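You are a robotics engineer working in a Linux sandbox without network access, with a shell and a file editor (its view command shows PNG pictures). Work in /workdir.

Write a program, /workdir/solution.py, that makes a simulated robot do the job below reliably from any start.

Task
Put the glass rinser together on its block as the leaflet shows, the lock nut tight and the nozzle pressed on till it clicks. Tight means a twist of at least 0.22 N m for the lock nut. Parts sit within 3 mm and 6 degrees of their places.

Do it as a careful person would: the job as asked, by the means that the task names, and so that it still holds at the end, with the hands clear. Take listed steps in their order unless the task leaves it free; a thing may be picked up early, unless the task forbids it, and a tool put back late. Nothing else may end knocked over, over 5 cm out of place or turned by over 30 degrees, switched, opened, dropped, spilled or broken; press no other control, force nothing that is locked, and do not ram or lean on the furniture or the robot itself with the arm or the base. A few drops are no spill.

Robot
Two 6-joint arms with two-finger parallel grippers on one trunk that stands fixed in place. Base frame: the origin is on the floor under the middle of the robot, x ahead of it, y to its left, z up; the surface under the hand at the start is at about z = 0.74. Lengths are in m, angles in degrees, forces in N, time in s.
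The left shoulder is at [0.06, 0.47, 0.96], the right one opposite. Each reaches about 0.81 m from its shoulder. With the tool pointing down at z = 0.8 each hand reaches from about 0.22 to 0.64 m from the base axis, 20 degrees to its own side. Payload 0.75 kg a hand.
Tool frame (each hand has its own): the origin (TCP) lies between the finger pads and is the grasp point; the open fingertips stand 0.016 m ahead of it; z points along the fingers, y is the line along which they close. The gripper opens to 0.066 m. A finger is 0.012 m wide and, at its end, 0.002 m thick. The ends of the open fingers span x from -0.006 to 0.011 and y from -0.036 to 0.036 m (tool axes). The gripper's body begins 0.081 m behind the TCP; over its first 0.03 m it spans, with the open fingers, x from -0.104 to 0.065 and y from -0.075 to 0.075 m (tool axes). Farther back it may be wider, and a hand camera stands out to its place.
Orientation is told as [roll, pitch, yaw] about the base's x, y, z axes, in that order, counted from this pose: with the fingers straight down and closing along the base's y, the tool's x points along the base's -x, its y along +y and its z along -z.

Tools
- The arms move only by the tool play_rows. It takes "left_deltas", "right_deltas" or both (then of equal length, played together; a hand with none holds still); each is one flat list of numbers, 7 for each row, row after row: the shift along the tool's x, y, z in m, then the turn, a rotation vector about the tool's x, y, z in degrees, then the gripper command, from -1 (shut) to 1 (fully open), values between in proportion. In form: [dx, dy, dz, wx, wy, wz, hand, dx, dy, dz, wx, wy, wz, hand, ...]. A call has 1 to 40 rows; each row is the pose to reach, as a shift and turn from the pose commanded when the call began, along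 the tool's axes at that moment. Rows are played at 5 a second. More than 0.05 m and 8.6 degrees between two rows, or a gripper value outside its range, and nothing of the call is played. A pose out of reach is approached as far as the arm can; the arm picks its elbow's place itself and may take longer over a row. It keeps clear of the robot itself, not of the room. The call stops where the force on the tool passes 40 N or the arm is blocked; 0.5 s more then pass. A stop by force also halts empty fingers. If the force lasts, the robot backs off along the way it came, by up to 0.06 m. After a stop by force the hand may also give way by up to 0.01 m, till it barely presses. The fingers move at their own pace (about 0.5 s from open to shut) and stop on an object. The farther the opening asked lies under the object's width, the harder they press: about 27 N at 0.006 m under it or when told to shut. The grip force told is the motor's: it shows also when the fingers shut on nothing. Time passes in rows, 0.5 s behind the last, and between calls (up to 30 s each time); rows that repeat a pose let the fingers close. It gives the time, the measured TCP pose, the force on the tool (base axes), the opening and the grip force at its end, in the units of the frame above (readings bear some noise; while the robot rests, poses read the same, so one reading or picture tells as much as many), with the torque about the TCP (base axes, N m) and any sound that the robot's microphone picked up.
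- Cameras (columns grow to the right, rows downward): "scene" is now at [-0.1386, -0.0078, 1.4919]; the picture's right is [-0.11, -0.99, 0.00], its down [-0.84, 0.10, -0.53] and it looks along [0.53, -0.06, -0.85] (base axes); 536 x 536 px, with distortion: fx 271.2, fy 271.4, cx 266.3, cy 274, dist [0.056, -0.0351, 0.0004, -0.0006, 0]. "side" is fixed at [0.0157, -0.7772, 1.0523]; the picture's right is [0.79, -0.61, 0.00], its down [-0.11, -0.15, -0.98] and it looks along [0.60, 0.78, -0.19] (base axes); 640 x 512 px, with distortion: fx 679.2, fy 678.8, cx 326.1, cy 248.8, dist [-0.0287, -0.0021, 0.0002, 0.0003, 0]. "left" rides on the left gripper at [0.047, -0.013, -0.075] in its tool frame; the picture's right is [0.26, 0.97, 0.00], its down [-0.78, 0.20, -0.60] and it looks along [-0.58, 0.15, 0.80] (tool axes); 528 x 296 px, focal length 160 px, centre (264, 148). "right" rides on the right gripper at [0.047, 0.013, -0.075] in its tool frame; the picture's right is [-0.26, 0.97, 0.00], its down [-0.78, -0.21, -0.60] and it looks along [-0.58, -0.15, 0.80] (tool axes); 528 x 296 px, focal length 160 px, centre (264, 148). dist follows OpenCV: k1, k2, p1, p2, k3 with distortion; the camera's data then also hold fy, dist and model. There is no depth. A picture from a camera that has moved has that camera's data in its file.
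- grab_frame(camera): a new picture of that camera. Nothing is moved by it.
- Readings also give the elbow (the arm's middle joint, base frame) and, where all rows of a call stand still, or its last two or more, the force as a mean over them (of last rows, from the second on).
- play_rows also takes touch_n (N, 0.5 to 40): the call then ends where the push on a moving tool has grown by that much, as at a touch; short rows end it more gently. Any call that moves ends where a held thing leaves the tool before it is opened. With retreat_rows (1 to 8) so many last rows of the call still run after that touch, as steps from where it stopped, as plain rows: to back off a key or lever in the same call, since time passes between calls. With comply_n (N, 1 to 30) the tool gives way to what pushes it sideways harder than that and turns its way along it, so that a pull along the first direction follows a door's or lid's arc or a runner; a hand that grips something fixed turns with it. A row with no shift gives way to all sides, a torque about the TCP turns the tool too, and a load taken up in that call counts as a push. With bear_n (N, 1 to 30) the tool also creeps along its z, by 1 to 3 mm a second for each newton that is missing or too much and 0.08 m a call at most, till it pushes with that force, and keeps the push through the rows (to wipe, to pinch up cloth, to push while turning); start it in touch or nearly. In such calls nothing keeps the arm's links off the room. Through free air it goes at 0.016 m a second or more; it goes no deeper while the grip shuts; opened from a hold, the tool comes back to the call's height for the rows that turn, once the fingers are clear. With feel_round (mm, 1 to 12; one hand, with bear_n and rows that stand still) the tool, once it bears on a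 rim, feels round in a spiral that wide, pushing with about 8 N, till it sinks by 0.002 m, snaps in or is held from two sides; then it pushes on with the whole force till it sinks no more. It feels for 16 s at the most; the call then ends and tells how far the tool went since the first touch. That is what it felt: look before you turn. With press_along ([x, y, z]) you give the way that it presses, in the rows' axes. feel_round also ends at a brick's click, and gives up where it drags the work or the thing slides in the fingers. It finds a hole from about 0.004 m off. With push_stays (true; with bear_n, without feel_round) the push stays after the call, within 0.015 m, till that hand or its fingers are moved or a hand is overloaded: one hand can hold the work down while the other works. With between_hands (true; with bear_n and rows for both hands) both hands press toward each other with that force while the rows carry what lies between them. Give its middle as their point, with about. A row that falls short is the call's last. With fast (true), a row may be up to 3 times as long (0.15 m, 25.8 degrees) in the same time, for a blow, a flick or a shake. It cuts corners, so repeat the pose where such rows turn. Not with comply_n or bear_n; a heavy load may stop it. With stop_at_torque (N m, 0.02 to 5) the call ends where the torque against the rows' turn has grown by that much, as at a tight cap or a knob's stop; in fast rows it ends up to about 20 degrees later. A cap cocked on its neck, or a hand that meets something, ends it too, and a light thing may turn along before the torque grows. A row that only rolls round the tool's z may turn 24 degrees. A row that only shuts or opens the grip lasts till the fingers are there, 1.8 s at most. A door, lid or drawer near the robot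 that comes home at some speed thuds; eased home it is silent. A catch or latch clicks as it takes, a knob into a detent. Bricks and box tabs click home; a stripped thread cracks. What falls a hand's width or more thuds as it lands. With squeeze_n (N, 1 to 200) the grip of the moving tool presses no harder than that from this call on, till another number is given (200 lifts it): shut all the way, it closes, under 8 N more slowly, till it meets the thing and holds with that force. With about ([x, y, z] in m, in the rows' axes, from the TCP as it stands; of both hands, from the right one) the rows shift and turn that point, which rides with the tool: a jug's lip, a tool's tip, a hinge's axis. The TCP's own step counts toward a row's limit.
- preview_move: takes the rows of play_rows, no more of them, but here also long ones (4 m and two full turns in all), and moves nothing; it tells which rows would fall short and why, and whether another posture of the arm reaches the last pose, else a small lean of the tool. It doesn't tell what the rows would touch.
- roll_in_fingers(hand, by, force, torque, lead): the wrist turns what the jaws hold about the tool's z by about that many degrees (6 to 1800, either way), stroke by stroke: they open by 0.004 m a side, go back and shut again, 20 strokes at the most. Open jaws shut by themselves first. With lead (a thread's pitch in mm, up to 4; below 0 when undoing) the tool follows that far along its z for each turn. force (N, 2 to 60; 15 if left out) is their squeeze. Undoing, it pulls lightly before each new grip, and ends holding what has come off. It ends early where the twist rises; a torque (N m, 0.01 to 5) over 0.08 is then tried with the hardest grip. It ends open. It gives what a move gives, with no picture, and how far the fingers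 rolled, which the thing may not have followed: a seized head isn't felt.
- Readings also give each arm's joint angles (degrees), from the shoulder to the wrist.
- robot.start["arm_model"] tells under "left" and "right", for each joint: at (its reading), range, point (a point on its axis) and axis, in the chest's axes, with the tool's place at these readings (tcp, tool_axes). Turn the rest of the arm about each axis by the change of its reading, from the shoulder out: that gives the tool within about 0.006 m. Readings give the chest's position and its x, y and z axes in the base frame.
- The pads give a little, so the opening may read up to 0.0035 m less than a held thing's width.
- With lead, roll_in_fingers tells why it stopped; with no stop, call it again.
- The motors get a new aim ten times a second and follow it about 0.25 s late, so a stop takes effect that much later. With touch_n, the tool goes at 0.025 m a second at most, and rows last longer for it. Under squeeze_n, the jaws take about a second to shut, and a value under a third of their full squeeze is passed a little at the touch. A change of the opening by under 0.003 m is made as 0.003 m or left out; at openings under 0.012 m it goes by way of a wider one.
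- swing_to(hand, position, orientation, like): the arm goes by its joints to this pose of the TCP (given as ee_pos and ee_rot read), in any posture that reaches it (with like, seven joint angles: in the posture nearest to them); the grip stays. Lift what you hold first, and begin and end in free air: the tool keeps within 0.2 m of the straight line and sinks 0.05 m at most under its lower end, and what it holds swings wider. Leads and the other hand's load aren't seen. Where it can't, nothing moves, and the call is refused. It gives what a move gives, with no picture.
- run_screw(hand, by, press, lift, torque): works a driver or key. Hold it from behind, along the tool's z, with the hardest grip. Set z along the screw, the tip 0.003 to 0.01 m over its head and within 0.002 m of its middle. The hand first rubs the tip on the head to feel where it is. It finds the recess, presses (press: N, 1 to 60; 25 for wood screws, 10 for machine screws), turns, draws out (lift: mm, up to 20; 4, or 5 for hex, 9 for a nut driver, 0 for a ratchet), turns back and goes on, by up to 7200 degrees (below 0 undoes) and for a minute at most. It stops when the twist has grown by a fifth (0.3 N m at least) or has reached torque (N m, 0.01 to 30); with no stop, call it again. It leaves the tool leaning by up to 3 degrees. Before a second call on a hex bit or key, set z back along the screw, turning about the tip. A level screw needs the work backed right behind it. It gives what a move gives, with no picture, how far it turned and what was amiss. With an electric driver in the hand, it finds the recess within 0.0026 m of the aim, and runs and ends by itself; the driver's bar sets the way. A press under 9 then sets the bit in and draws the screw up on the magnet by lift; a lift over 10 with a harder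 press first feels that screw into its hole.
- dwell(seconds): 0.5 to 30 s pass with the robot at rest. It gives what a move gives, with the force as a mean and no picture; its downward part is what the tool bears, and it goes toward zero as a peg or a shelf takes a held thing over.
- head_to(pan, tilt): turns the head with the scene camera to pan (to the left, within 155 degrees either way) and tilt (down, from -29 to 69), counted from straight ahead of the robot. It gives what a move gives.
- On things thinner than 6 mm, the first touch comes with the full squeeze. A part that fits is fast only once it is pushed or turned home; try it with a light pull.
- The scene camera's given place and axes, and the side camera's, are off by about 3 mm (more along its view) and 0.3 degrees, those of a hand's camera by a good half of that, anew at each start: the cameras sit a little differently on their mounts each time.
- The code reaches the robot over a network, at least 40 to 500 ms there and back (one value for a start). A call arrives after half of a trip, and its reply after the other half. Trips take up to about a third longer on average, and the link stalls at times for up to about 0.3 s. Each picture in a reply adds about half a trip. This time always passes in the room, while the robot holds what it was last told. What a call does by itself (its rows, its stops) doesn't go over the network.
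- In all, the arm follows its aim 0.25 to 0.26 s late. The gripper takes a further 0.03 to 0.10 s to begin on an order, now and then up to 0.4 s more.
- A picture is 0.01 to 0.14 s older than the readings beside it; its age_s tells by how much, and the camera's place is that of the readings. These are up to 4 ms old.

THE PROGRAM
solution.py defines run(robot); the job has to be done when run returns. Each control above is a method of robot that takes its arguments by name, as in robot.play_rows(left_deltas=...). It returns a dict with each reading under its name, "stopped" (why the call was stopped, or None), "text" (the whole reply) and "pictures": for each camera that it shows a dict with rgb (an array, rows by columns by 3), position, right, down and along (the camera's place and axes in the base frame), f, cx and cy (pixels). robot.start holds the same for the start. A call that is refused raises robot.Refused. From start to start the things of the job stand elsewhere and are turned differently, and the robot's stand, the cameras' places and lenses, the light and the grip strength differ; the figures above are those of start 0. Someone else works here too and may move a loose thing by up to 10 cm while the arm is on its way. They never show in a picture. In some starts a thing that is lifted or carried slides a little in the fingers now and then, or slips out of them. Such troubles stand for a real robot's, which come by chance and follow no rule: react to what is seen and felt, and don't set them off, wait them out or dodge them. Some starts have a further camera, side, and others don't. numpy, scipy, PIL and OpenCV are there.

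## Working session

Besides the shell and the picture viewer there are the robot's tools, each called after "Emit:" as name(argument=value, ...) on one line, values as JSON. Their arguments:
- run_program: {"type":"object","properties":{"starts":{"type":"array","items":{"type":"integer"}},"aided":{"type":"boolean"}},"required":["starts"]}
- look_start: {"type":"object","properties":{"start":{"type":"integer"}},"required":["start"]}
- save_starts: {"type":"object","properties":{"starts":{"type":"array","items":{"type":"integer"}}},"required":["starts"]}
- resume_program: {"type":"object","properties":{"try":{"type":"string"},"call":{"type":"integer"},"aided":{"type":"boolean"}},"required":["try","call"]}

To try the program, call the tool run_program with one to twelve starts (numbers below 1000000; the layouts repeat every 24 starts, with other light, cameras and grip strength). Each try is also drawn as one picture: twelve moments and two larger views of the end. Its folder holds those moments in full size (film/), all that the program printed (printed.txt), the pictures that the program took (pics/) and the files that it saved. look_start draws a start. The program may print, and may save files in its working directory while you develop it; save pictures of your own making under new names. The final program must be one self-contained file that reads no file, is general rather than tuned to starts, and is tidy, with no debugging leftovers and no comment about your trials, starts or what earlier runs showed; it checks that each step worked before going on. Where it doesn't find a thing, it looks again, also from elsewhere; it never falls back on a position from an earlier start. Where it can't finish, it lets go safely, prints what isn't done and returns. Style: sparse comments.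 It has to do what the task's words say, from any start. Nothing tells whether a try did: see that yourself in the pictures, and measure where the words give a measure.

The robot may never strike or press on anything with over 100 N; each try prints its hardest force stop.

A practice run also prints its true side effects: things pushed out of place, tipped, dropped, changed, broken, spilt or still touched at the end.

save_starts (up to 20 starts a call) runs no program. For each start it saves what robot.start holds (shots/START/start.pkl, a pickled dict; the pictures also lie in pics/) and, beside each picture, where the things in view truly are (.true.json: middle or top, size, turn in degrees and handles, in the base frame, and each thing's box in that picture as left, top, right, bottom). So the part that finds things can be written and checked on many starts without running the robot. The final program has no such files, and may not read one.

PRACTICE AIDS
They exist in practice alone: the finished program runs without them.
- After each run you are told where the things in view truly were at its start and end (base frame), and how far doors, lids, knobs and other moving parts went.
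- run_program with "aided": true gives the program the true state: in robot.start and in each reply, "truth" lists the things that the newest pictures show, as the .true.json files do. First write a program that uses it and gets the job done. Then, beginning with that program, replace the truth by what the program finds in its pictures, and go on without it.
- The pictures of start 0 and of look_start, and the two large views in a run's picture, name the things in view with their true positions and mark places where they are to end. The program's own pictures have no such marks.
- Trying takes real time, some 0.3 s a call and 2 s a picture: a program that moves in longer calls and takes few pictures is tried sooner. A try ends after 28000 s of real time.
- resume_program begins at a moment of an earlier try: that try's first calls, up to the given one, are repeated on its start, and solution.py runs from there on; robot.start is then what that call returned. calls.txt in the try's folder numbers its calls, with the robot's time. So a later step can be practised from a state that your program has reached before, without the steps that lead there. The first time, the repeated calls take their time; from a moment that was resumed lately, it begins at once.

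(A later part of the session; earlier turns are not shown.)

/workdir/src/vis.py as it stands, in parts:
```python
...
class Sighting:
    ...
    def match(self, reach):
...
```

```bash
cd /workdir/src; cat kin.py shapes.py arm.py grasp.py
```

```text
from collections import namedtuple
from itertools import product

import cv2
import numpy as np
from scipy.spatial import ConvexHull
from scipy.spatial.transform import Rotation

# ---------------------------------------------------------------- geometry
UP = np.array([0.0, 0.0, 1.0])
DOWN_POSE = np.diag([-1.0, 1.0, -1.0])
SIDE = {'left': 1.0, 'right': -1.0}
UPPER, CRANK, FORE, HAND = 0.30585, np.radians(11.227), 0.3, 0.1997


def rot(vector):
    return cv2.Rodrigues(np.asarray(vector, float))[0]


def rotvec(R):
    return Rotation.from_matrix(R).as_rotvec()


def rot_y(a):
    c, s = np.cos(a), np.sin(a)
    return np.array([[c, 0, s], [0, 1, 0], [-s, 0, c]])


def rot_z(a):
    c, s = np.cos(a), np.sin(a)
    return np.array([[c, -s, 0], [s, c, 0], [0, 0, 1]])


def frame(R=np.eye(3), p=(0, 0, 0)):
    T = np.eye(4)
    T[:3, :3], T[:3, 3] = R, p
    return T


def inverse(T):
    return frame(T[:3, :3].T, -T[:3, :3].T @ T[:3, 3])


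def apply(T, points):
    return np.asarray(points) @ T[:3, :3].T + T[:3, 3]


def shifted(T, by):
    return frame(T[:3, :3], T[:3, 3] + by)


def wrap(angle, period=2 * np.pi):
    return (angle + period / 2) % period - period / 2


def unit(v):
    return v / np.maximum(np.linalg.norm(v, axis=-1, keepdims=True), 1e-12)


def shoulder(hand):
    return np.array([0.06, 0.47 * SIDE[hand], 0.96])


def chain(hand, q):
    """Tool frame, and the points and axes of the six joints."""
    p = shoulder(hand)
    R1 = rot_z(q[0])
    elbow = p + R1 @ rot_y(q[1] + CRANK)[:, 2] * UPPER
    R3 = R1 @ rot_y(q[1] + q[2])
    wrist = elbow + R3[:, 2] * FORE
    R5 = R3 @ rot_z(q[3]) @ rot_y(q[4])
    tool = frame(R5 @ rot_z(q[5]), wrist + R5[:, 2] * HAND)
    points = np.array([p, p, elbow, wrist, wrist, wrist])
    axes = np.array([UP, R1[:, 1], R1[:, 1], R3[:, 2], R5[:, 1], R5[:, 2]])
    return tool, points, axes


def forward(hand, q):
    return chain(hand, q)[0]


def stretch(hand, T):
    return np.linalg.norm(T[:3, 3] - HAND * T[:3, 2] - shoulder(hand))


def joints(hand, T):
    w = T[:3, 3] - HAND * T[:3, 2] - shoulder(hand)
    d = min(np.linalg.norm(w), UPPER + FORE - 1e-6)
    q0 = np.arctan2(w[1], w[0])
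    bend = np.arccos((d * d - UPPER ** 2 - FORE ** 2) / (2 * UPPER * FORE))
    lean = np.arctan2(np.hypot(w[0], w[1]), w[2]) - np.arctan2(FORE * np.sin(bend), UPPER + FORE * np.cos(bend))
    M = (rot_z(q0) @ rot_y(lean + bend)).T @ T[:3, :3]
    return np.array([q0, lean - CRANK, bend + CRANK, np.arctan2(M[1, 2], M[0, 2]),
                     np.arccos(np.clip(M[2, 2], -1, 1)), np.arctan2(M[2, 1], -M[2, 0])])


def read_pose(reply, hand):
    R = Rotation.from_euler('xyz', reply[hand + '_ee_rot'], degrees=True).as_matrix()
    return frame(R @ DOWN_POSE, reply[hand + '_ee_pos'])


def tool_pose(p, yaw, lean=0.0):
    """Fingers down, leaning so that they point along yaw; they close across it."""
    return frame(rot_z(yaw) @ rot_y(-lean) @ DOWN_POSE, p)


def bearing(hand, p):
    return np.arctan2(p[1] - shoulder(hand)[1], p[0] - shoulder(hand)[0])

# ---------------------------------------------------------------- the parts


def polygon(corners, z):
    return [[(*a, z), (*b, z)] for a, b in zip(corners, np.roll(corners, -1, 0))]


def hexagon(flats):
    return [flats / np.sqrt(3) * rot_z((k + 0.5) * np.pi / 3)[:2, 0] for k in range(6)]


def tray_rim(x, y, z, corner=20):
    return ([[(s * x, corner - y, z), (s * x, y - corner, z)] for s in (-1, 1)] +
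            [[(corner - x, s * y, z), (x - corner, s * y, z)] for s in (-1, 1)])


def star_pads(near, far, half, z):
    edges = [[(near, half, z), (far, half, z)], [(near, -half, z), (far, -half, z)], [(far, -half, z), (far, half, z)]]
    return np.concatenate([np.array(edges) @ rot_z(k * 0.4 * np.pi).T for k in range(5)])


class Tray(Shape):
    def curves(self, eye):
        """Each side shows its foot from outside and its lip from inside."""
        outside = [(eye - lip[0]) @ unit(lip.mean(0) * [1, 1, 0]) > 0.1 * eye[2] for lip in self.lines[:4]]
        return [], [self.lines[i + 4 * int(out)] for i, out in enumerate(outside)]


def ring(inner, outer, height, **more):
    return Shape([(0, inner, outer), (height, inner, outer)], **more)


TRAY = Tray(lines=tray_rim(132.6, 122.6, 11.6) + tray_rim(132.7, 122.7, 0.4))
CARD = [(0, -210, 0), (0, 210, 0), (135, 210, 265), (135, -210, 265)]
LEAFLET = Shape(lines=list(zip(CARD, np.roll(CARD, 1, 0))))
CARD_FACE = np.vstack([np.linspace((0, y, 0), (135, y, 265), 25) for y in range(-210, 211, 12)]) * MM
# The cups and ribs of the left tray.
FITTINGS = np.vstack([ring(0, r, top).skin + np.array([x, y, 0]) * MM
                      for x, y, r, top in ((0, 80, 11, 16), (-80.5, 70, 10, 9), (-80, 0, 6, 8))] +
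                     [Shape(lines=[[(-15, y + side, z), (15, y + side, z)] for side in (-2.5, 2.5) for z in (8, 13)]).skin
                      for y in (19, -15, -62, -90)])
DISH_FLOOR = ring(0, 55, 4).skin
SHAPES = {
    'block': Shape([(2, 0, 59.7), (39, 0, 59.7)], polygon(hexagon(30), 39.7)),
    'body': Shape([(0, 0, 13.8), (26.4, 0, 13.8), (26.4, 0, 20), (29.5, 0, 20), (29.5, 7.8, 12.4), (47.5, 7.8, 12.4),
                   (50, 7.8, 11.35)], polygon(hexagon(28), 0) + [[(*c, 0), (*c, 26.4)] for c in hexagon(28)],
                  faint=[(0, 1), (1, 1), (4, 0), (5, 0), (5, 1)]),
    'ball': Shape([(0, 0, 2), (3, 0, 5), (9, 0, 5), (12, 0, 2)], spheres=[(6, 5.8)], faint=[(k, 1) for k in range(4)]),
    'spring': ring(4.5, 6, 18),
    'plunger': Shape([(0, 0, 6.9), (36, 0, 6.9), (36, 0, 4.5), (52.7, 0, 4.5), (54, 0, 3.5)]),
    'seal': ring(13, 24.8, 4),
    'dish': Shape([(0, 13, 63.6), (4, 13, 63.6), (4, 60.8, 63.6), (20, 60.8, 63.6)], faint=[(1, 1), (2, 1)]),
    'washer': ring(12.85, 19.8, 3),
    'nut': ring(12.66, 18.65, 12),
    'boot': ring(7.2, 13.4, 16),
    'star': ring(4.8, 11.8, 8, lines=star_pads(16, 47.5, 3, 7), faint=[(0, 0), (0, 1)]),
    # The smaller sphere is the bright disc in which the nozzle's dome mirrors the room.
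    'nozzle': Shape([(0, 0, 8.4), (14.5, 0, 8.4), (23, 0, 2)], spheres=[(14.5, 8.4), (20.3, 5.9)], faint=[(1, 1), (2, 1)])}

# ---------------------------------------------------------------- arms
SAG = np.array([0, 2.55, 2.1, 3, 3, 0]) * DEG
FRICTION = np.array([0.3, 0.25, 0.25, 0.05, 0.1, 0.2]) * DEG
LOAD_FRICTION = np.array([0, 1.0, 0.8, 0, 0, 0]) * DEG
STIFFNESS = np.array([90, 265, 227, 40, 37, 20])
OPEN = 0.066


class Mishap(Exception):
    """A step went wrong, and may be tried again."""


def between(start, goal, shares):
    turn, shift = rotvec(goal[:3, :3] @ start[:3, :3].T), goal[:3, 3] - start[:3, 3]
    return [frame(rot(turn * s) @ start[:3, :3], start[:3, 3] + shift * s) for s in shares]


def steps(start, goal, length, angle):
    step = inverse(start) @ goal
    return int(np.ceil(max(np.linalg.norm(step[:3, 3]) / length, np.linalg.norm(rotvec(step[:3, :3])) / angle, 1e-6)))


def eased(start, goal, speed):
    t = np.linspace(0, 1, max(steps(start, goal, speed * 0.2 / 1.5, 7 * DEG / 1.5), 2) + 1)[1:]
    return between(start, goal, 3 * t ** 2 - 2 * t ** 3)


class Arm:
    """Brings a soft arm to true poses, by aiming ahead of its sag and friction."""

    def __init__(self, robot, hand):
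        self.robot, self.hand, self.reply = robot, hand, robot.start
        picture = robot.start['pictures'][hand]
        self.linkage = Linkage(hand, inverse(read_pose(robot.start, hand)) @ camera_pose(picture))
        self.aim, self.goal, self.opening, self.snapped = self.q, self.q, OPEN, False
        self.trim, self.way, self.borne = np.zeros(3), np.zeros(6), np.zeros(6)

    @property
    def q(self):
        return joints(self.hand, read_pose(self.reply, self.hand))

    @property
    def pose(self):
        return self.linkage.tool(self.q)

    @property
    def target(self):
        return self.linkage.tool(self.goal)

    @property
    def width(self):
        return self.reply[self.hand + '_grip_width']

    @property
    def twist(self):
        return self.reply[self.hand + '_moment'][2]

    def lead(self, q, push=(0, 0, 0)):
        """How far the aim has to lie ahead of the joints, for them to go on turning and to push with that force."""
        tool, points, axes = chain(self.hand, q)
        lever = np.cross(axes, points[3] + 0.1 * tool[:3, 2] - points)[:, 2]
        return (SAG * lever + self.way * (FRICTION + LOAD_FRICTION * abs(lever)) - self.borne +
                np.cross(axes, tool[:3, 3] - points) @ push / STIFFNESS)

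    def command(self, control, **arguments):
        self.reply = getattr(self.robot, control)(**arguments)
        self.snapped |= any(line.startswith('heard') and ('snap' in line or 'click' in line)
                            for line in self.reply['text'].splitlines())
        if self.reply['stopped']:
            self.aim, self.goal, self.way = self.q, self.q, np.zeros(6)
            self.borne = self.borne + self.lead(self.q)
            if 'stop_at_torque' not in arguments:
                raise Mishap(self.reply['stopped'])

    def play(self, aims, turn=8.3 * DEG, **options):
        start = last = forward(self.hand, self.aim)
        poses = []
        for T in [forward(self.hand, aim) for aim in aims]:
            poses += between(last, T, np.linspace(0, 1, steps(last, T, 0.048, turn) + 1)[1:])
            last = T
        for first in range(0, len(poses), 40):
            rows = []
            for T in poses[first:first + 40]:
                step = inverse(start) @ T
                rows += [*step[:3, 3], *np.degrees(rotvec(step[:3, :3])), 2 * self.opening / OPEN - 1]
            self.command('play_rows', **{self.hand + '_deltas': [float(v) for v in rows]}, **options)
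            start = T
        self.aim = aims[-1]

    def follow(self, poses, pushes=(0, 0, 0), rest=1, **options):
        last, aims = self.goal, []
        for T, push in zip(poses, np.broadcast_to(pushes, (len(poses), 3))):
            self.goal = self.linkage.readings(T)
            turning = abs(self.goal - last) > 0.02 * DEG
            self.way, last = np.where(turning, np.sign(self.goal - last), self.way), np.where(turning, self.goal, last)
            q = self.linkage.readings(shifted(T, rot_z(self.goal[0]) @ self.trim))
            aims.append(q + self.lead(q, push))
        self.robot.note.update(goal=self.goal, way=self.way, aim=aims[-1], hand=self.hand, trim=self.trim)  # dev
        self.play(aims + aims[-1:] * rest, **options)

    def move(self, *goals, speed=0.2, **options):
        self.follow(sum((eased(a, b, speed) for a, b in zip((self.target,) + goals, goals)), []), **options)

    def miss(self, point):
        return apply(self.pose, point) - apply(self.target, point)

    def settle(self, goal, point, within, hop, tries=10):
        """Come down on the goal again and again, till this point of the tool lands close enough to its place."""
        aside = rot_z(self.goal[0])[:, 1] * 0.3 * MM
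        for k in range(tries):
            self.move(shifted(goal, hop + aside), goal, speed=0.03)
            miss = self.miss(point)
            self.trim = np.clip(self.trim - 0.5 * np.clip(miss @ rot_z(self.goal[0]), -3 * MM, 3 * MM), -6 * MM, 6 * MM)
            say('    settle', miss @ rot_z(self.goal[0]) / MM, 'trim', self.trim / MM)  # dev
            if np.linalg.norm(miss * [1, 1, 0.3]) < within * (1 + 1.5 * (k / tries) ** 2):
                break

    def press(self, *forces):
        """Bear down with one force after the other, from the height that the tool has reached."""
        here = shifted(self.target, UP * self.miss(np.zeros(3)))
        self.goal = self.linkage.readings(shifted(here, UP * 5 * MM))
        self.follow([here] * len(forces), -np.outer(forces, UP))

    def relax(self):
        """Stop aiming ahead of the friction, so that the arm does not creep on while the fingers work."""
        self.way = np.zeros(6)
        self.follow([self.target])

    def swing(self, goal):
        self.goal, self.way = self.linkage.readings(goal), np.zeros(6)
        self.borne, self.trim = np.zeros(6), np.zeros(3)
        self.aim = self.goal + self.lead(self.goal)
        T = forward(self.hand, self.aim)
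        angles = Rotation.from_matrix(T[:3, :3] @ DOWN_POSE).as_euler('xyz', degrees=True)
        self.command('swing_to', hand=self.hand, position=T[:3, 3].tolist(), orientation=angles.tolist())

    def roll(self, by, rate, **options):
        rows = [[0, 0, 0, 0, 0, float(a / DEG), 2 * self.opening / OPEN - 1]
                for a in np.linspace(0, by, max(int(np.ceil(abs(by) / (0.2 * rate))), 1) + 1)[1:]]
        self.aim, self.goal = self.aim + np.eye(6)[5] * by, self.goal + np.eye(6)[5] * by
        self.command('play_rows', **{self.hand + '_deltas': sum(rows, [])}, **options)

    def grip(self, opening, **options):
        self.opening = opening
        self.play([self.aim] * 2, **options)

# ---------------------------------------------------------------- holds
# hand: the one that looks for it first; width, pad: its width and the pads' height where it is held;
# on: the part that it goes on; entry, depths, seat: the height over the table where its foot meets that part,
# the stages by which it is led on from there, and where it ends. In mm and N.
Part = namedtuple('Part', 'hand width pad squeeze on entry depths seat')
PARTS = {'body': Part('left', 25, 37, 25, 'block', 40, (3, 9), 26),
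         'ball': Part('left', 12, 6, 8, 'body', 76, (0,), 30),
         'spring': Part('left', 12, 12, 6, 'body', 76, (5,), 42),
         'plunger': Part('left', 9, 45, 15, 'body', 76, (3, 10), 60),
         'seal': Part('left', 50, 1.5, 5, 'body', 76, (2, 8, 16), 56),
         'dish': Part('right', 4, 10, 27, 'body', 76, (2.5, 11), 60),
         'washer': Part('left', 40, 1, 10, 'body', 76, (2.5, 5), 64),
         'nut': Part('left', 38, 7, 20, 'body', 76, (3,), 75),
         'boot': Part('left', 27, 9, 6, 'plunger', 96, (5, 13), 79),
         'star': Part('right', 7, 2, 27, 'plunger', 114, (2, 6, 14), 95.5),
         'nozzle': Part('right', 17, 9, 27, 'plunger', 114, (2, 6), 104)}
TIP, PAD = np.array([1, 0, 16.6]) * MM, np.array([1, 0, 12.6]) * MM
HOUSINGS = [np.array(list(product(*spans))) * MM for spans in (((-104, 68), (-75, 75), (-150, -81)),
                                                                ((30, 68), (-38, 38), (-81, -62)))]
BULK = np.array(list(product((-58, 15), (-49, 49), (-141, -97)))) * MM
DECK_EDGE = np.array([0.194, np.inf, 0.878])
REACH = 0.586
STATION = np.array([0.335, 0.005, TABLE])


def gripper(*openings):
    """Convex pieces that hold the hand while its fingers go between these openings; the blades come first."""
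    return [np.vstack([both_fingers(piece, w)[side] for w in openings]) for piece in FINGER for side in (0, 1)] + HOUSINGS


def slant(T):
    return np.arccos(np.clip(-T[2, 2], -1, 1))


def tipped(held, hold):
    """Whether a part has tipped in the fingers since it was held like that."""
    return (hold @ held)[2, 2] < np.cos(10 * DEG)


def strain(arm, T):
    """How awkward a pose is for the arm, which has to keep the bulk of its hand off the robot's own deck."""
    q = arm.linkage.readings(T)
    gap = (apply(forward(arm.hand, q) if T[0, 3] < 0.4 else T, BULK) - DECK_EDGE).max(1).min() / MM
    q = q / DEG
    if (stretch(arm.hand, T) > REACH or gap < 3 or q[1] > 68 or q[2] > 155 or not 15 < q[4] < 115 or
            abs(q[3]) > 100 or abs(q[5]) > 125):
        return np.inf
    return 0.03 * abs(q[5]) + 0.03 * abs(q[3]) + 0.3 * max(35 - q[4], 0) + 0.6 * max(20 - gap, 0)


def facing(hand, p, distance, turn=0.0, lean=0.0, yaw=None):
    """The tool pointing at p from that far, leaning more if the arm's reach asks for it."""
    for tilt in np.arange(lean, 70 * DEG, DEG):
        T = tool_pose(p, bearing(hand, p) if yaw is None else yaw, tilt) @ frame(rot_z(-turn), [0, 0, -distance])
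        if stretch(hand, T) < REACH - 5 * MM:
            break
    return T


def setting(arm, held, p, yaws=np.arange(0, 360, 10) * DEG):
    """The easiest turn in which the hand can lower a part upright through p, and its strain."""
    strains = [max(strain(arm, frame(rot_z(yaw), p + UP * z) @ inverse(held)) for z in (0.012, -0.012)) for yaw in yaws]
    return rot_z(yaws[np.argmin(strains)]), min(strains)


def holds(hand, thing):
    """Tool poses in the part's own frame, with the pads on it."""
    pad = UP * PARTS[thing.name].pad * MM
    for yaw in np.arange(0, 360, 72 if thing.name == 'star' else 10) * DEG:
        out = {'dish': [0, 0.0606 * SIDE[hand], 0], 'star': [0.023, 0, 0]}.get(thing.name, [0, 0, 0])
        for lean in np.arange(-20, 45, 4) if upright(thing.pose) else np.arange(-135, 136, 5):
            yield tool_pose(pad + rot_z(yaw) @ out, yaw, lean * DEG) @ frame(p=-PAD)


def fit_to_mount(arm, name, hold, leeway=0):
    """Whether the part can go on the stack as it is held."""
    most = {'nozzle': 10, 'spring': 58, 'plunger': 58, 'body': 58, 'boot': 52}.get(name, 45) + leeway
    return slant(hold) < most * DEG and setting(arm, inverse(hold), STATION + UP * PARTS[name].entry * MM)[1] < 20 + leeway


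def best_hold(arm, thing, bench, clear_of_floor):
    """The hold and the opening that keep the hand farthest from other things, at the least lean."""
    width, options = PARTS[thing.name].width * MM, []
    floor = bench.floor(thing.middle[None], thing.name)[0]
    points = bench.obstacles(thing)
    points = points[near(thing.middle, 0.2, points)]
    for gap, gap_cost in ((6 * MM, 0), (3.5 * MM, 4)):
        opening = max(width + 2 * gap, 13 * MM)
        pieces = gripper(width, opening)
        planes = [ConvexHull(piece).equations for piece in pieces]
        for hold, aside in product(holds(arm.hand, thing), (0, -2.5, 2.5)):
            T = thing.pose @ hold @ frame(p=[aside * MM, 0, 0])
            if slant(T) < 45 * DEG and abs(T[2, 1]) < 0.4:
                lift = max(floor + clear_of_floor - apply(T, np.vstack(pieces[:2]))[:, 2].min(), 0)
                T = shifted(T, UP * lift)
                cost = (max(strain(arm, T), strain(arm, shifted(T, UP * 0.02))) + 30 * abs(T[2, 1]) + gap_cost +
                        (0.1 * slant(T) + 0.2 * slant(hold)) / DEG + 0.4 * (lift / MM) ** 2 + 2 * abs(aside))
                if cost < np.inf and apply(T, np.vstack(pieces[2:]))[:, 2].min() > floor + 8 * MM:
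                    options.append((cost, T, opening, planes))
    best = np.inf, None, None
    for cost, T, opening, planes in sorted(options, key=lambda option: option[0]):
        if cost > best[0]:
            break
        seen, hold = apply(inverse(T), points), inverse(thing.pose) @ T
        clear = min((seen @ p[:, :3].T + p[:, 3]).max(1).min() - 3 * MM * (k > 1) for k, p in enumerate(planes))
        cost += 1.5 * max(5 - clear / MM, 0) ** 2
        if cost < best[0]:
            cost += 25 * (not fit_to_mount(arm, thing.name, hold))
        if cost < best[0]:
            best = cost, hold, opening
            info = clear / MM, slant(T) / DEG, slant(hold) / DEG, joints(arm.hand, T)[5] / DEG, opening / MM, apply(hold, PAD) / MM  # dev
    if best[1] is None:
        raise Mishap(f'the {thing.name} lies out of reach')
    say('  hold cost', best[0], 'clear, slant, lean, q5, opening, pad', *info)  # dev
    return best[1:]
```

```bash
cd /workdir/src; cat vis.py search.py
```

```text
# ---------------------------------------------------------------- pictures
MM = 0.001
DEG = np.pi / 180
TABLE = 0.74
# Convex pieces of a finger: x, y beyond half the opening, z in the tool frame.
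FINGER = [np.array(piece) * MM for piece in (
    [(-5.9, 0.2, 16.6), (7.7, 0.2, 16.6), (-5.9, 2.3, 16.6), (7.7, 2.3, 16.6), (17.3, 22.5, -30), (17.3, 4.7, -30),
     (-25, 6.4, -47), (-26, 6.8, -53), (20, 7, -55)],
    [(19, 7, -33), (19, 26, -31), (21, 36, -36), (21, 42, -50), (21, 42, -70), (21, 7, -70), (-26, 7, -53),
     (-26, 42, -50), (-45, 7, -75), (-45, 42, -75)])]
FINGER_EDGES = np.array([[(9.12, 5.14, 10), (17.24, 22.48, -30)], [(-3.84, 0.68, 11), (-24.68, 6.4, -47)],
                         [(-4, 0.19, 16.6), (6, 0.19, 16.6)]]) * MM


def both_fingers(points, width):
    points = points + [0, width / 2, 0]
    return [points, points * [1, -1, 1]]


def camera_pose(picture):
    axes = np.array([picture[k] for k in ('right', 'down', 'along')]).T
    return frame(Rotation.from_matrix(axes).as_matrix(), picture['position'])


def twist(v):
    return frame(rot(v[3:]), v[:3])


def screws(T):
    """Screws (shift at the origin, turn) of the six motions along and about a frame's axes."""
    axes = T[:3, :3].T
    return np.block([[axes, np.zeros((3, 3))], [np.cross(T[:3, 3], axes), axes]])


def sample(image, uv, how=cv2.INTER_LINEAR):
    flat = np.asarray(uv, np.float32).reshape(-1, 2)
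    padded = np.vstack([flat, np.zeros((1024 - len(flat) % 1024, 2), np.float32)])
    values = cv2.remap(image, padded.reshape(-1, 1024, 2), None, how)
    return values.reshape((-1,) + image.shape[2:])[:len(flat)].reshape(np.shape(uv)[:-1] + image.shape[2:])


class Unknown:
    """Numbers to be fitted, with the spread that is expected of them."""

    def __init__(self, spread):
        self.spread = np.maximum(np.array(spread, float), 1e-8)
        self.value = np.zeros(len(spread))


class Shape:
    """A turned solid, given in mm as levels of height, inner and outer radius, and further straight edges."""

    def __init__(self, levels=(), lines=(), spheres=(), faint=()):
        self.levels = np.array(levels, float).reshape(-1, 3) * MM
        self.lines = np.array(lines, float).reshape(-1, 2, 3) * MM
        self.spheres = np.array(spheres, float) * MM
        self.faint = faint
        self.skin = self.cloud(3 * MM)
        self.radius, self.height = np.linalg.norm(self.skin[:, :2], axis=1).max(), self.skin[:, 2].max()

    def curves(self, eye):
        """Circles (centre, two radii as vectors) and straight lines that show as edges from this eye."""
        circles, lines = [], list(self.lines)
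        for i, (z, *radii) in enumerate(self.levels):
            circles += [np.array([(0, 0, z), (r, 0, 0), (0, r, 0)]) for j, r in enumerate(radii)
                        if r > 0 and (i, j) not in self.faint]
        far, way = np.hypot(*eye[:2]) + 1e-9, np.arctan2(eye[1], eye[0])
        for i, ((z0, _, r0), (z1, _, r1)) in enumerate(zip(self.levels, self.levels[1:])):
            if z1 - z0 > 5 * MM and not {(i, 1), (i + 1, 1)} <= set(self.faint):
                cosine = (r0 + (r1 - r0) * (eye[2] - z0) / (z1 - z0)) / far
                for sign in (-1, 1):
                    out = rot_z(way + sign * np.arccos(np.clip(cosine, -1, 1)))[:, 0]
                    lines.append(np.array([r0 * out + z0 * UP, r1 * out + z1 * UP]))
        for z, r in self.spheres:
            sight, sine = unit(eye - z * UP), r / np.linalg.norm(eye - z * UP)
            across = unit(np.cross(sight, [1e-4, 0, 1])) * r * np.sqrt(max(1 - sine ** 2, 0.01))
            circles.append(np.array([z * UP + sight * r * sine, across, np.cross(sight, across)]))
        return circles, lines

    def edges(self, eye, pitch):
        circles, lines = self.curves(eye)
        points, tangents = [], []
        for centre, a, b in circles:
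            t = np.linspace(0, 2 * np.pi, int(np.clip(6.28 * np.linalg.norm(a) / pitch, 12, 100)), False)[:, None]
            points.append(centre + np.cos(t) * a + np.sin(t) * b)
            tangents.append(unit(np.cos(t) * b - np.sin(t) * a))
        for a, b in lines:
            count = int(np.clip(np.linalg.norm(np.cross(b - a, unit(eye - a))) / pitch, 1, 30))
            points.append(a + (np.arange(count)[:, None] + 0.5) / count * (b - a))
            tangents.append(np.tile(unit(b - a), (count, 1)))
        return np.vstack(points), np.vstack(tangents), np.repeat(np.arange(len(points)), [len(p) for p in points])

    def cloud(self, pitch, inward=0.0):
        """Points all over its outside, or that deep in its wall."""
        points = [np.linspace(a, b, int(np.linalg.norm(b - a) / pitch) + 2) for a, b in self.lines]
        for low, high in zip(self.levels, self.levels[1:]):
            count = int((high[0] - low[0]) / pitch) + 2
            for z, inner, outer in np.linspace(low, high, count):
                r = max(outer - inward, (inner + outer) / 2)
                t = np.linspace(0, 2 * np.pi, int(2 * np.pi * r / pitch) + 3, False)
                points.append(np.c_[r * np.cos(t), r * np.sin(t), np.full(len(t), z)])
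        return np.vstack(points)

    def hides(self, points, eye, grow):
        """Which points have the solid, grown by that much, between them and the eye."""
        hidden, ray = np.zeros(len(points), bool), eye - points
        rise = np.where(abs(ray[:, 2]) < 1e-9, 1e-9, ray[:, 2])
        nearest = -(points[:, :2] * ray[:, :2]).sum(1) / ((ray[:, :2] ** 2).sum(1) + 1e-12)
        for low, high in zip(self.levels, self.levels[1:]):
            if high[0] > low[0]:
                ends = np.array([[low[0] - grow], [high[0] + grow]])
                t0, t1 = np.clip(np.sort((ends - points[:, 2]) / rise, 0), 0, 1)
                at = points + np.array([t0, np.clip(nearest, t0, t1), t1])[..., None] * ray
                r, share = np.hypot(at[..., 0], at[..., 1]), np.clip((at[..., 2] - low[0]) / (high[0] - low[0]), 0, 1)
                inner, outer = (low[k] + share * (high[k] - low[k]) for k in (1, 2))
                hidden |= (t1 > t0) & (r < outer + grow).any(0) & (r > inner - grow).any(0)
        return hidden


class Thing:
    """A shape with a pose, counted from the base or from the tool of the hand that holds it."""

    def __init__(self, name, shape, pose=None, hand=None):
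        self.name, self.shape, self.hand = name, shape, hand
        self.put(np.eye(4) if pose is None else pose)

    def put(self, pose, spread=np.zeros(6), about=None):
        """Expect it at this pose, give or take the spread along and about the axes of a frame."""
        self.about = frame(p=pose[:3, 3]) if about is None else about
        self.rest, self.motion = inverse(self.about) @ pose, Unknown(spread)

    @property
    def pose(self):
        return self.about @ twist(self.motion.value) @ self.rest

    @property
    def middle(self):
        return apply(self.pose, UP * self.shape.height / 2)

    def carrier(self, view):
        return view.tool(self.hand) if self.hand else np.eye(4)

    def placed(self, view):
        return self.carrier(view) @ self.pose

    def freedoms(self, view):
        return [(self.motion, screws(self.carrier(view) @ self.about))]


class Linkage:
    """How an arm and its camera truly lie, against what the motors read."""

    def __init__(self, hand, mount):
        self.hand, self.told_mount, self.foot = hand, mount, frame(p=shoulder(hand))
        self.offsets = Unknown(np.array([1.5, 0.3, 0.4, 3.5, 2, 3.5]) * DEG)
        self.foot_error = Unknown([5 * MM, 5 * MM, 2 * MM, 0.3 * DEG, 0.3 * DEG, 0])
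        self.mount_error = Unknown([1.2 * MM, 1.2 * MM, 2 * MM, 0.12 * DEG, 0.12 * DEG, 0.12 * DEG])

    @property
    def mount(self):
        return self.told_mount @ twist(self.mount_error.value)

    @property
    def base(self):
        return self.foot @ twist(self.foot_error.value) @ inverse(self.foot)

    def tool(self, q):
        return self.base @ forward(self.hand, q + self.offsets.value)

    def readings(self, tool):
        return joints(self.hand, inverse(self.base) @ tool) - self.offsets.value

    def freedoms(self, q):
        _, points, axes = chain(self.hand, q + self.offsets.value)
        return [(self.foot_error, screws(self.foot)),
                (self.offsets, np.hstack([np.cross(apply(self.base, points), axes), axes]))]


class View:
    """A picture with the state of both arms: for each hand its linkage, joint readings and opening."""

    def __init__(self, camera, picture, arms, slack=(0.2 * MM, 0.08 * DEG)):
        self.name, self.arms = camera, arms
        self.focal = np.array([picture['f'], picture.get('fy', picture['f'])])
        self.centre = np.array([picture['cx'], picture['cy']]) - 0.5
        self.lens = np.array(picture.get('dist', np.zeros(5)), float)
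        self.told = camera_pose(picture)
        self.slack = Unknown(np.repeat(slack, 3))
        self.rgb = np.asarray(picture['rgb'], np.float32)
        smooth = cv2.GaussianBlur(self.rgb, (0, 0), 0.6)
        self.slopes = [cv2.Scharr(smooth, -1, *d) / 32 for d in ((1, 0), (0, 1))]
        self.grain = max(0.35, float(np.median(np.linalg.norm(self.slopes[0][::2, ::2], axis=2))))
        self.clear = self.uncovered()

    def tool(self, hand):
        linkage, q, _ = self.arms[hand]
        return linkage.tool(q) @ twist(self.slack.value * (hand == self.name))

    @property
    def camera(self):
        if self.name in self.arms:
            return self.tool(self.name) @ self.arms[self.name][0].mount
        return self.told @ twist(self.slack.value)

    def freedoms(self, thing):
        """The unknowns that move the thing against the camera, with their screws."""
        if self.name in self.arms:
            linkage, q, _ = self.arms[self.name]
            mine = [(linkage.mount_error, screws(self.camera))]
            if thing.hand != self.name:
                mine += linkage.freedoms(q) + [(self.slack, screws(self.tool(self.name)))]
        else:
            mine = [(self.slack, screws(self.camera))]
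        return thing.freedoms(self) + [(unknown, -motion) for unknown, motion in mine]

    def pixels(self, seen):
        """Picture points of points in the camera's frame."""
        uv = np.clip(seen[..., :2] / np.maximum(seen[..., 2:], 1e-3), -30, 30)
        if self.lens.any():
            k1, k2, p1, p2, _ = self.lens
            r2 = np.minimum((uv ** 2).sum(-1, keepdims=True), 2.5)
            uv = uv * (1 + k1 * r2 + k2 * r2 ** 2 + 2 * p1 * uv[..., 1:] + 2 * p2 * uv[..., :1]) + r2 * [p2, p1]
        return uv * self.focal + self.centre

    def project(self, points):
        return self.pixels(apply(inverse(self.camera), points))

    def on_plane(self, uv, z):
        uv = (np.asarray(uv, float) - self.centre) / self.focal
        if self.lens.any():
            uv = cv2.undistortPoints(uv.reshape(-1, 1, 2), np.eye(3), self.lens).reshape(uv.shape)
        C = self.camera
        rays = uv @ C[:3, :2].T + C[:3, 2]
        return C[:3, 3] + rays * (z - C[2, 3]) / np.minimum(rays[..., 2:], -1e-3)

    def hull(self, mask, points, value):
        corners = cv2.convexHull((self.project(points) * 8).round().astype(np.int32))
        cv2.fillConvexPoly(mask, corners, value, shift=3)

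    def uncovered(self):
        mask = np.zeros(self.rgb.shape[:2], np.uint8)
        mask[1:-1, 1:-1] = 1
        for hand, (_, _, width) in self.arms.items():
            for piece in FINGER:
                for points in both_fingers(piece, width):
                    points = apply(self.tool(hand), points)
                    if hand == self.name or apply(inverse(self.camera), points)[:, 2].min() > 0.01:
                        self.hull(mask, points, 0)
        return cv2.erode(mask, np.ones((5, 5), np.uint8))


class Sighting:
    """The edges of a thing that a view should show, and where the picture has them."""

    def __init__(self, view, thing, others=(), pitch=2.5):
        self.view, self.thing = view, thing
        C, P = view.camera, thing.placed(view)
        eye = apply(inverse(P), C[:3, 3])
        points, tangents, curve = thing.shape.edges(eye, pitch * np.linalg.norm(eye) / view.focal[0])
        world = apply(P, points)
        uv = view.project(world)
        facing = ~thing.shape.hides(points, eye, -0.15 * MM)
        if thing.name == 'fingers':
            shown = ((uv > 3) & (uv < np.array(view.clear.shape[::-1]) - 4)).all(1)
        else:
            shown = facing & (sample(view.clear, uv, cv2.INTER_NEAREST) > 0)
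        for other in others:
            if other is not thing and len(other.shape.levels) and shown.any():
                back = inverse(other.placed(view))
                shown &= ~other.shape.hides(apply(back, world), apply(back, C[:3, 3]), -0.1 * MM)
        self.share = shown.sum() / max(facing.sum(), 1)
        self.points, self.curve, self.uv = points[shown], curve[shown], uv[shown]
        along = unit(view.project(apply(P, self.points + 1e-4 * tangents[shown])) - self.uv)
        self.normal = along[:, ::-1] * [1, -1]

    def slopes(self, uv, how=cv2.INTER_LINEAR):
        """The colour's change across the edges at these points (edge, try, 2), in units of the grain."""
        return sum(sample(self.view.slopes[k], uv, how) * self.normal[:, None, k:k + 1] for k in (0, 1)) / self.view.grain

    def match(self, reach):
        steps = np.arange(-np.ceil(reach) - 0.5, np.ceil(reach) + 0.6, 0.5)
        uv = self.uv[:, None] + steps[:, None] * self.normal[:, None]
        strength = np.linalg.norm(self.slopes(uv, cv2.INTER_CUBIC), axis=2)
        before, at, after = strength[:, :-2], strength[:, 1:-1], strength[:, 2:]
        merit = ((at >= before) & (at > after) & (at > 4)) * np.sqrt(at) * np.exp(-(steps[1:-1] / reach) ** 2)
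        best = np.arange(len(at)), merit.argmax(1)
        before, at, after = before[best], at[best], after[best]
        self.miss = steps[1:-1][best[1]] + 0.25 * (before - after) / np.minimum(before - 2 * at + after, -1e-6)
        self.weight = (merit[best] > 0) * at ** 2 / (at ** 2 + 12 ** 2)
        self.miss[self.weight == 0] = 0
        self.found = self.uv + self.miss[:, None] * self.normal

    def linear(self):
        """How far each edge lies beyond where it was found, and how a screw changes that."""
        C, world = self.view.camera, apply(self.thing.placed(self.view), self.points)
        seen = apply(inverse(C), world)
        across = self.normal * self.view.focal / seen[:, 2:]
        slope = np.c_[across, -(across * seen[:, :2]).sum(1) / seen[:, 2]] @ C[:3, :3].T
        return ((self.view.pixels(seen) - self.found) * self.normal).sum(1), np.c_[slope, np.cross(world, slope)]

    def agreement(self):
        """The share of the expected edges that the picture bears out."""
        self.match(1.5)
        return float(np.mean((self.weight > 0) & (abs(self.miss) < 0.8))) if len(self.uv) > 5 else 0.0


def adjust(pairs, unknowns, reaches, others=()):
    """Fit the unknowns so that the things' edges fall on those of the views. Gives their covariance."""
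< truncated lines 310-349 >
...norm(s.slopes(uv), axis=2) * sample(view.clear, uv, cv2.INTER_NEAREST)
            total, count = total + (strength / (strength + 12)).sum(0), count + len(uv)
    return total / count


def grid(*spans):
    """All combinations of steps; each span is (half width, step), or 0 for none."""
    axes = [np.arange(-round(s[0] / s[1]), round(s[0] / s[1]) + 1) * s[1] if s else [0.0] for s in spans]
    return np.stack(np.meshgrid(*axes, indexing='ij'), -1).reshape(-1, len(spans))

# ---------------------------------------------------------------- finding things
# Red and blue against green, as logarithms, and how far each may be off.
HUES = {'teal': (-0.2, -0.02, 0.1, 0.08), 'wood': (0.15, -0.27, 0.07, 0.11), 'brass': (0.15, -0.68, 0.16, 0.36),
        'orange': (0.39, -0.35, 0.14, 0.14), 'red': (0.62, -0.11, 0.28, 0.11), 'blue': (-0.25, 0.18, 0.14, 0.11),
        'black': (0, 0, 0.1, 0.1), 'white': (0, -0.03, 0.08, 0.1), 'steel': (-0.02, -0.01, 0.11, 0.1)}
# In the order of search: what is found first is left out of account afterwards.
COLOURS = {'block': 'wood', 'dish': 'white', 'star': 'blue', 'body': 'brass', 'nut': 'brass', 'washer': 'orange',
           'ball': 'red', 'seal': 'black', 'boot': 'black', 'plunger': 'white', 'nozzle': 'steel', 'spring': 'steel'}
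LYING = {'body': 80, 'spring': 90, 'plunger': 90, 'boot': 90, 'nozzle': 90}
HEXAGONS = ('block', 'body')
PERCH = {'seal': 9 * MM, 'washer': 9 * MM, 'star': 12 * MM, 'ball': 8 * MM}
CELL, CELLS = 3 * MM, (167, 441)
BENCH = grid(*[(n // 2 * CELL, CELL) for n in CELLS], 0) + [0.5, 0, TABLE]


def upright(T):
    return T[2, 2] > 0.8


def heading(T):
    return np.arctan2(T[1, 0], T[0, 0])


def near(p, radius, points=BENCH):
    return np.linalg.norm(points[..., :2] - p[:2], axis=-1) < radius


def least_edges(name):
    """The share of its edges that a part shows as long as it is in its place."""
    return {'steel': 0.25, 'wood': 0.25, 'white': 0.33}.get(COLOURS[name], 0.4)


def agreement(thing, views, others):
    sightings = [Sighting(view, thing, others) for view in views]
    return sum(s.agreement() * s.share for s in sightings) / (sum(s.share for s in sightings) + 0.1)


class Bench:
    """What is known of the things on the table."""

    def __init__(self):
        self.things, self.whites, self.stack = {}, {}, ['block']

    def __getitem__(self, name):
        return self.things[name]

    def __iter__(self):
        return iter(list(self.things.values()))

    @property
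    def trays(self):
        return [thing for thing in self if thing.shape is TRAY]

    def floor(self, points, without):
        """The height of what a loose part would stand on at these places."""
        z = np.full(len(points), TABLE)
        for tray in self.trays:
            z[(abs(apply(inverse(tray.pose), points)) < [0.1326, 0.1226, 1]).all(1)] += 4 * MM
        for name, top in (('block', 40 * MM), ('dish', 4 * MM)):
            if name in self.things and without not in (name, 'block') and not self[name].hand:
                foot = self[name].pose[:3, 3]
                z[np.linalg.norm((points - foot)[:, :2], axis=1) < 0.06] = foot[2] + top
        return z

    def ceiling(self, start, end):
        """A height that clears all that stands near this way."""
        way = np.linspace(start[:2], end[:2], 12)
        return max([apply(thing.pose, thing.shape.skin)[:, 2].max() for thing in self if thing.name in SHAPES and
                    not thing.hand and np.linalg.norm(way - thing.middle[:2], axis=1).min() < 0.15] + [TABLE + 0.06])

    def obstacles(self, without):
        points = [apply(thing.pose, thing.shape.skin) for thing in self if thing is not without and not thing.hand]
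        points += [apply(tray.pose, TRAY.skin * [0.977, 0.975, 1]) for tray in self.trays]
        return np.vstack(points + [apply(self['left tray'].pose, FITTINGS), apply(self['leaflet'].pose, CARD_FACE)])

    def hue(self, view, colour):
        if view.name not in self.whites:
            uv = view.project(BENCH[BENCH[:, 0] < 0.39][::7])
            white = np.median(sample(view.rgb, uv[sample(view.clear, uv, cv2.INTER_NEAREST) > 0]), 0)
            self.whites[view.name] = white / white.mean()
        r, g, b = np.log(view.rgb / self.whites[view.name] + 12).transpose(2, 0, 1)
        red, blue, red_spread, blue_spread = HUES[colour]
        return np.maximum(1 - 0.5 * ((r - g - red) / red_spread) ** 2 - 0.5 * ((b - g - blue) / blue_spread) ** 2, 0)

    def likeness(self, view, colour):
        """For each pixel, how much it looks like a part of this colour."""
        like = self.hue(view, colour)
        if colour in ('black', 'white', 'steel'):
            light = np.log(view.rgb.mean(2) + 12)
            light = (light - np.median(light[view.clear > 0])) * view.clear
            if colour == 'black':
                return like * np.clip(-5 * light - 1.3, 0, 1)
            if colour == 'steel':
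                return like * np.clip(np.sqrt(abs(cv2.cornerMinEigenVal(light, 7))) * 12 - 0.2, 0, 1)
            light -= cv2.medianBlur(np.clip(light * 100 + 128, 0, 255).astype(np.uint8), 51) / np.float32(100) - 1.28
            contrast = np.clip(10 * np.maximum(light, -0.3 * light) - 0.3, 0, 1)
            on_tray = np.zeros_like(view.clear)
            for tray in self.trays:
                view.hull(on_tray, apply(tray.pose, TRAY.skin * 0.97), 1)
            like *= np.maximum(contrast, on_tray)
        return like

    def tint(self, thing, views):
        """How much the top face of a part has the part's colour."""
        colour, (z, inner, outer) = COLOURS[thing.name], thing.shape.levels[1 if thing.name == 'dish' else -1]
        points, values = apply(thing.pose, ring(0, (0.4 * inner + 0.6 * outer) / MM, 0).skin + UP * z), []
        for view in views:
            uv, like = view.project(points), (self.hue if colour == 'white' else self.likeness)(view, colour)
            values += list(sample(like.astype(np.float32), uv)[sample(view.clear, uv, cv2.INTER_NEAREST) > 0])
        return sum(values) / max(len(values), 1)

    def evidence(self, name, views, explained):
        """A function that tells for sets of points (set, point, 3) how much they have the part's colour."""
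        colour, maps = COLOURS[name], []
        for view in views:
            free = np.ones_like(view.clear)
            for thing in explained:
                pale = colour in ('white', 'steel') and thing.name != 'block'
                if thing.shape is not TRAY and (pale or COLOURS.get(thing.name, colour) == colour):
                    beside = np.ones_like(free)
                    view.hull(beside, apply(thing.placed(view), thing.shape.skin), 0)
                    if thing.name == 'dish' and 'dish' in self.stack:
                        view.hull(beside, apply(thing.pose, DISH_FLOOR), 1)
                    free &= beside
            free = cv2.erode(free, np.ones((5, 5), np.uint8)) * view.clear
            maps.append(np.dstack([self.likeness(view, colour) * free, free]).astype(np.float32))

        def weigh(points):
            total = np.zeros((len(points), 2))
            for view, both in zip(views, maps):
                far = np.linalg.norm(points[:, 0] - view.camera[:3, 3], axis=1)
                near = far < (0.45 if view.name in SIDE else 1.5)
                total[near] += sample(both, view.project(points[near])).mean(1)
            return total[:, 0] / (total[:, 1] + 0.5)
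        return weigh

    def guesses(self, name, weigh, where):
        """The likeliest poses by colour, for each way that the part can rest."""
        shape = SHAPES[name]
        inside = shape.cloud(max(shape.radius, shape.height / 2) / 2.5, 3 * MM)
        rests = [np.eye(4)] + ([frame(p=UP * PERCH[name])] if name in PERCH else [])
        if name in LYING:
            lying = frame(rot_y(LYING[name] * DEG)) @ frame(p=-UP * shape.height / 2)
            rests.append(shifted(lying, -UP * apply(lying, shape.skin)[:, 2].min()))
        floor = np.c_[BENCH[:, :2], self.floor(BENCH, name)]
        for rest in rests:
            rough, tilt = np.zeros(CELLS), not upright(rest)
            rough.flat[where] = weigh(floor[where, None] + apply(rest, UP * shape.height / 2))
            rough = cv2.blur(rough, [2 * int(shape.radius / CELL) + 1] * 2)
            places = floor[where][np.argsort(-rough.flat[where])[:600]]
            yaws = range(0, 360, 15) if tilt else range(0, 72, 6) if name == 'star' else [0]
            rests = [frame(rot_z(yaw * DEG)) @ rest for yaw in yaws]
            merit = np.array([weigh(places[:, None] + apply(T, inside)) for T in rests])
            for _ in range(3):
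                k, i = np.unravel_index(merit.argmax(), merit.shape)
                if merit[k, i] > 0.12:
                    yield shifted(rests[k], places[i])
                    if tilt:
                        yield shifted(rests[k - 12], places[i])
                merit[:, np.linalg.norm((places - places[i])[:, :2], axis=1) < max(shape.radius, 0.012)] = 0

    def fit(self, thing, views, span=4 * MM, rise=0.3 * MM, tilt=0.0):
        """Bring a thing from about its place onto its edges. Gives how well they agree."""
        spread = [3 * MM, 3 * MM, rise, tilt, tilt, 5 * DEG * (thing.name in ('star', 'leaflet') or not upright(thing.pose))]
        thing.put(thing.pose, spread, frame(p=thing.middle))
        moves = grid(*[(span, min(span / 7, 1.8 * MM))] * 2, 0, 0, 0, 0 if upright(thing.pose) else (12 * DEG, 4 * DEG))
        thing.motion.value = moves[sweep(thing, views, moves, self).argmax()]
        thing.put(thing.pose, spread, frame(p=thing.middle))
        adjust([(view, thing) for view in views], [thing.motion], (2, 1.5, 1.2), self)
        return agreement(thing, views, self)

    def fit_propped(self, thing, views, edges):
        """A flat part may lie with one side up on something. Tilt it if that makes clearly more of its edges agree."""
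        level, fits = thing.pose, [(edges + 0.12, edges, thing.pose)]
        for k in range(6):
            tilt = np.arctan(7 * MM / thing.shape.radius)
            thing.put(shifted(level, UP * 7 * MM) @ frame(rot(rot_z(k * np.pi / 3)[:, 0] * tilt)))
            for span in (7 * MM, 2 * MM):
                edges = self.fit(thing, views, span, 3 * MM, tilt / 2)
            fits.append((edges, edges, thing.pose))
        _, edges, pose = max(fits, key=lambda fit: fit[0])
        thing.put(pose)
        return edges

    def turn(self, thing, views):
        """Find which way a hexagon is turned, by its straight edges alone."""
        levels = thing.shape.levels / MM
        corners = Shape(levels, thing.shape.lines / MM, faint=list(product(range(len(levels)), (0, 1))))
        tries = [Thing(thing.name, corners, thing.pose @ frame(rot_z(a * DEG))) for a in range(-30, 30)]
        others = [other for other in self if other is not thing]
        merit = np.array([sweep(t, views, np.zeros((1, 6)), others)[0] for t in tries])
        thing.put(tries[np.argmax(sum(np.roll(merit, k) for k in range(-2, 3)))].pose)

    def find(self, name, views, where, least):
        """Look for a part in these cells of the bench; keep it if that share of its edges shows."""
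        self.things.pop(name, None)
        later = list(COLOURS)[list(COLOURS).index(name):]
        weigh = self.evidence(name, views, [t for t in self if t.name not in later or t.name in self.stack])
        inside, best = SHAPES[name].cloud(4 * MM, 3 * MM), (0.04, None)
        self.tried = []  # dev
        behind, beside, _ = apply(inverse(self['leaflet'].pose), BENCH).T
        where = where & ((behind < -0.02) | (abs(beside) > 0.23))
        for pose in self.guesses(name, weigh, where) if where.any() else ():
            thing = Thing(name, SHAPES[name], pose)
            edges = self.fit(thing, views, max(4 * MM, thing.shape.radius / 5))
            if name in HEXAGONS:
                self.turn(thing, views)
                edges = self.fit(thing, views)
            colour = weigh(apply(thing.pose, inside)[None])[0]
            if thing.shape.radius > thing.shape.height and colour > 0.35 and edges < 0.55 and best[0] < 0.15:
                edges = self.fit_propped(thing, views, edges)
            merit = edges ** 2 * colour * (1 if upright(pose) else 0.85)
            self.tried.append((edges, merit / max(edges, 1e-6) ** 2, thing))  # dev
            if edges > least and merit > best[0]:
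                best = merit, thing
        if best[1]:
            self.things[name] = best[1]
        return best[1]

    def lay_out(self, view):
        """Trays, leaflet and block, from the head's picture."""
        self.things = {}
        cells = BENCH.reshape(*CELLS, 3) + UP * 6 * MM
        teal = (cv2.blur(sample(self.hue(view, 'teal'), view.project(cells)), (3, 3)) > 0.4).astype(np.uint8)
        _, labels, stats, _ = cv2.connectedComponentsWithStats(cv2.morphologyEx(teal, cv2.MORPH_OPEN, np.ones((3, 3))))
        for label in 1 + np.flatnonzero(stats[1:, cv2.CC_STAT_AREA] > 2500):
            centre, _, angle = cv2.minAreaRect(cells[labels == label][:, :2].astype(np.float32))
            name = 'left tray' if centre[1] > 0 else 'right tray'
            self.things[name] = Thing(name, TRAY, frame(rot_z(wrap(angle, 90) * DEG), [*centre, TABLE]))
        leaflet = Thing('leaflet', LEAFLET, frame(p=[0.72, 0, TABLE]))
        moves = grid((0.06, 5 * MM), (0.3, 5 * MM), 0, 0, 0, (10 * DEG, 2 * DEG))
        leaflet.motion.value = moves[sweep(leaflet, [view], moves).argmax()]
        self.fit(leaflet, [view])
        self.things['leaflet'] = leaflet
        self.find('block', [view], BENCH[:, 0] < 0.72, 0.3)
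        return len(self.things) == 4

    def calibrate(self, views):
        """Fit the arms' linkages to their pictures of the trays and the block. Gives how well each arm's agree."""
        marks, mine = self.trays + [self['block']], {hand: [v for v in views if v.name == hand] for hand in SIDE}
        unknowns = []
        for mark in marks:
            mark.put(mark.pose, [8 * MM, 8 * MM, 0, 0, 0, DEG * (mark.shape is TRAY)])
        for hand in SIDE:
            linkage = mine[hand][0].arms[hand][0]
            adjust([(v, fingers_of(v)) for v in mine[hand]], [linkage.mount_error], (14, 10, 7, 5, 3, 2, 1.2))
            for view in mine[hand]:
                view.clear = view.uncovered()
            unknowns += [linkage.offsets, linkage.foot_error]
        adjust([(v, mark) for v in views for mark in marks], unknowns + [mark.motion for mark in marks],
               (24, 24, 16, 16, 12, 8, 6, 4, 3, 2), marks)
        self.turn(self['block'], views)
        self['block'].put(self['block'].pose, [8 * MM, 8 * MM, 0, 0, 0, 5 * DEG])
        adjust([(v, mark) for v in views for mark in marks], unknowns + [mark.motion for mark in marks], (2, 1.5, 1.2), marks)
        return [np.mean([agreement(mark, mine[hand], marks) for mark in marks]) for hand in SIDE]
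```

```bash
cd /workdir; cat > dev/wide.py <<'E'
import glob,re,sys
for f in sorted(glob.glob('runs/0%s_start*/dev.txt'%sys.argv[1])):
    L=open(f).read().split('\n'); st=''
    for i,l in enumerate(L):
        if l.startswith('STATE'): st=l.split()[1]
        if l.startswith('  in hand') and i+1<len(L) and L[i+1].startswith('  in hand'):
            m=[re.match(r'  in hand \[(.*?)\] (\S+) (?:at \[(.*?)\] err \[(.*?)\] tilt (\S+))?',x) for x in L[i:i+2]]
            e=[float(x.group(2)) for x in m]
            if e[0]<0.5 and m[0].group(3)==m[1].group(3) and e[1]>e[0]+0.17 and m[0].group(4):
                import numpy as np
                n=[np.linalg.norm([float(v) for v in x.group(4).split()]) for x in m]
                print(f[5:17],st,'%.2f %.2f err %.1f %.1f'%(*e,*n),m[0].group(5),m[1].group(5))
E
python3 dev/wide.py '[45][0-9]' | sort -k2,2 -k3,3 | awk '{print}' | head -90
```

```text
040_start92/ body_held 0.31 0.64 err 6.0 2.5 15/2 2/2
050_start107 boot_held 0.45 0.70 err 1.4 1.6 3/5 5/5
045_start92/ dish_held 0.44 0.69 err 7.8 2.4 3/3 3/3
051_start124 nozzle_held 0.49 0.67 err 2.6 2.2 2/1 6/1
050_start108 nozzle_held 0.50 0.69 err 1.4 2.2 0/1 4/1
045_start101 nozzle_held+ 0.36 0.75 err 6.1 2.1 1/12 9/12
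051_start114 plunger_held 0.34 0.75 err 1.9 0.5 6/13 13/13
050_start104 plunger_held 0.39 0.59 err 2.7 2.2 1/1 8/1
045_start100 seal_held 0.22 0.77 err 10.3 2.6 5/19 20/19
045_start93/ seal_held 0.28 0.61 err 1.0 1.0 1/23 22/23
045_start100 seal_held 0.37 0.54 err 3.3 4.2 18/31 4/31
045_start93/ seal_held 0.39 0.65 err 3.0 2.7 10/20 20/20
040_start91/ seal_held+ 0.36 0.54 err 2.1 2.6 4/24 18/24
045_start93/ seal_held+ 0.38 0.78 err 3.1 3.0 1/20 19/20
040_start91/ seal_held+ 0.42 0.69 err 3.0 2.2 10/23 23/23
040_start91/ seal_held+ 0.46 0.74 err 2.3 1.9 2/7 7/7
051_start113 spring 0.41 0.62 err 4.5 5.3 0/0 14/0
050_start104 spring 0.42 0.64 err 3.5 3.3 1/0 7/0
051_start114 spring 0.45 0.75 err 2.1 7.0 1/1 2/1
045_start95/ spring_held 0.22 0.40 err 3.7 4.0 1/0 9/0
045_start87/ spring_held 0.34 0.56 err 3.9 3.9 2/1 12/1
050_start105 spring_held 0.46 0.70 err 3.8 3.0 1/1 12/1
050_start102 spring_held 0.48 0.73 err 2.3 1.7 1/2 10/2
051_start120 spring_held 0.48 0.79 err 2.0 2.2 2/3 4/3
045_start92/ washer_held 0.45 0.65 err 1.1 1.2 1/8 8/8
```

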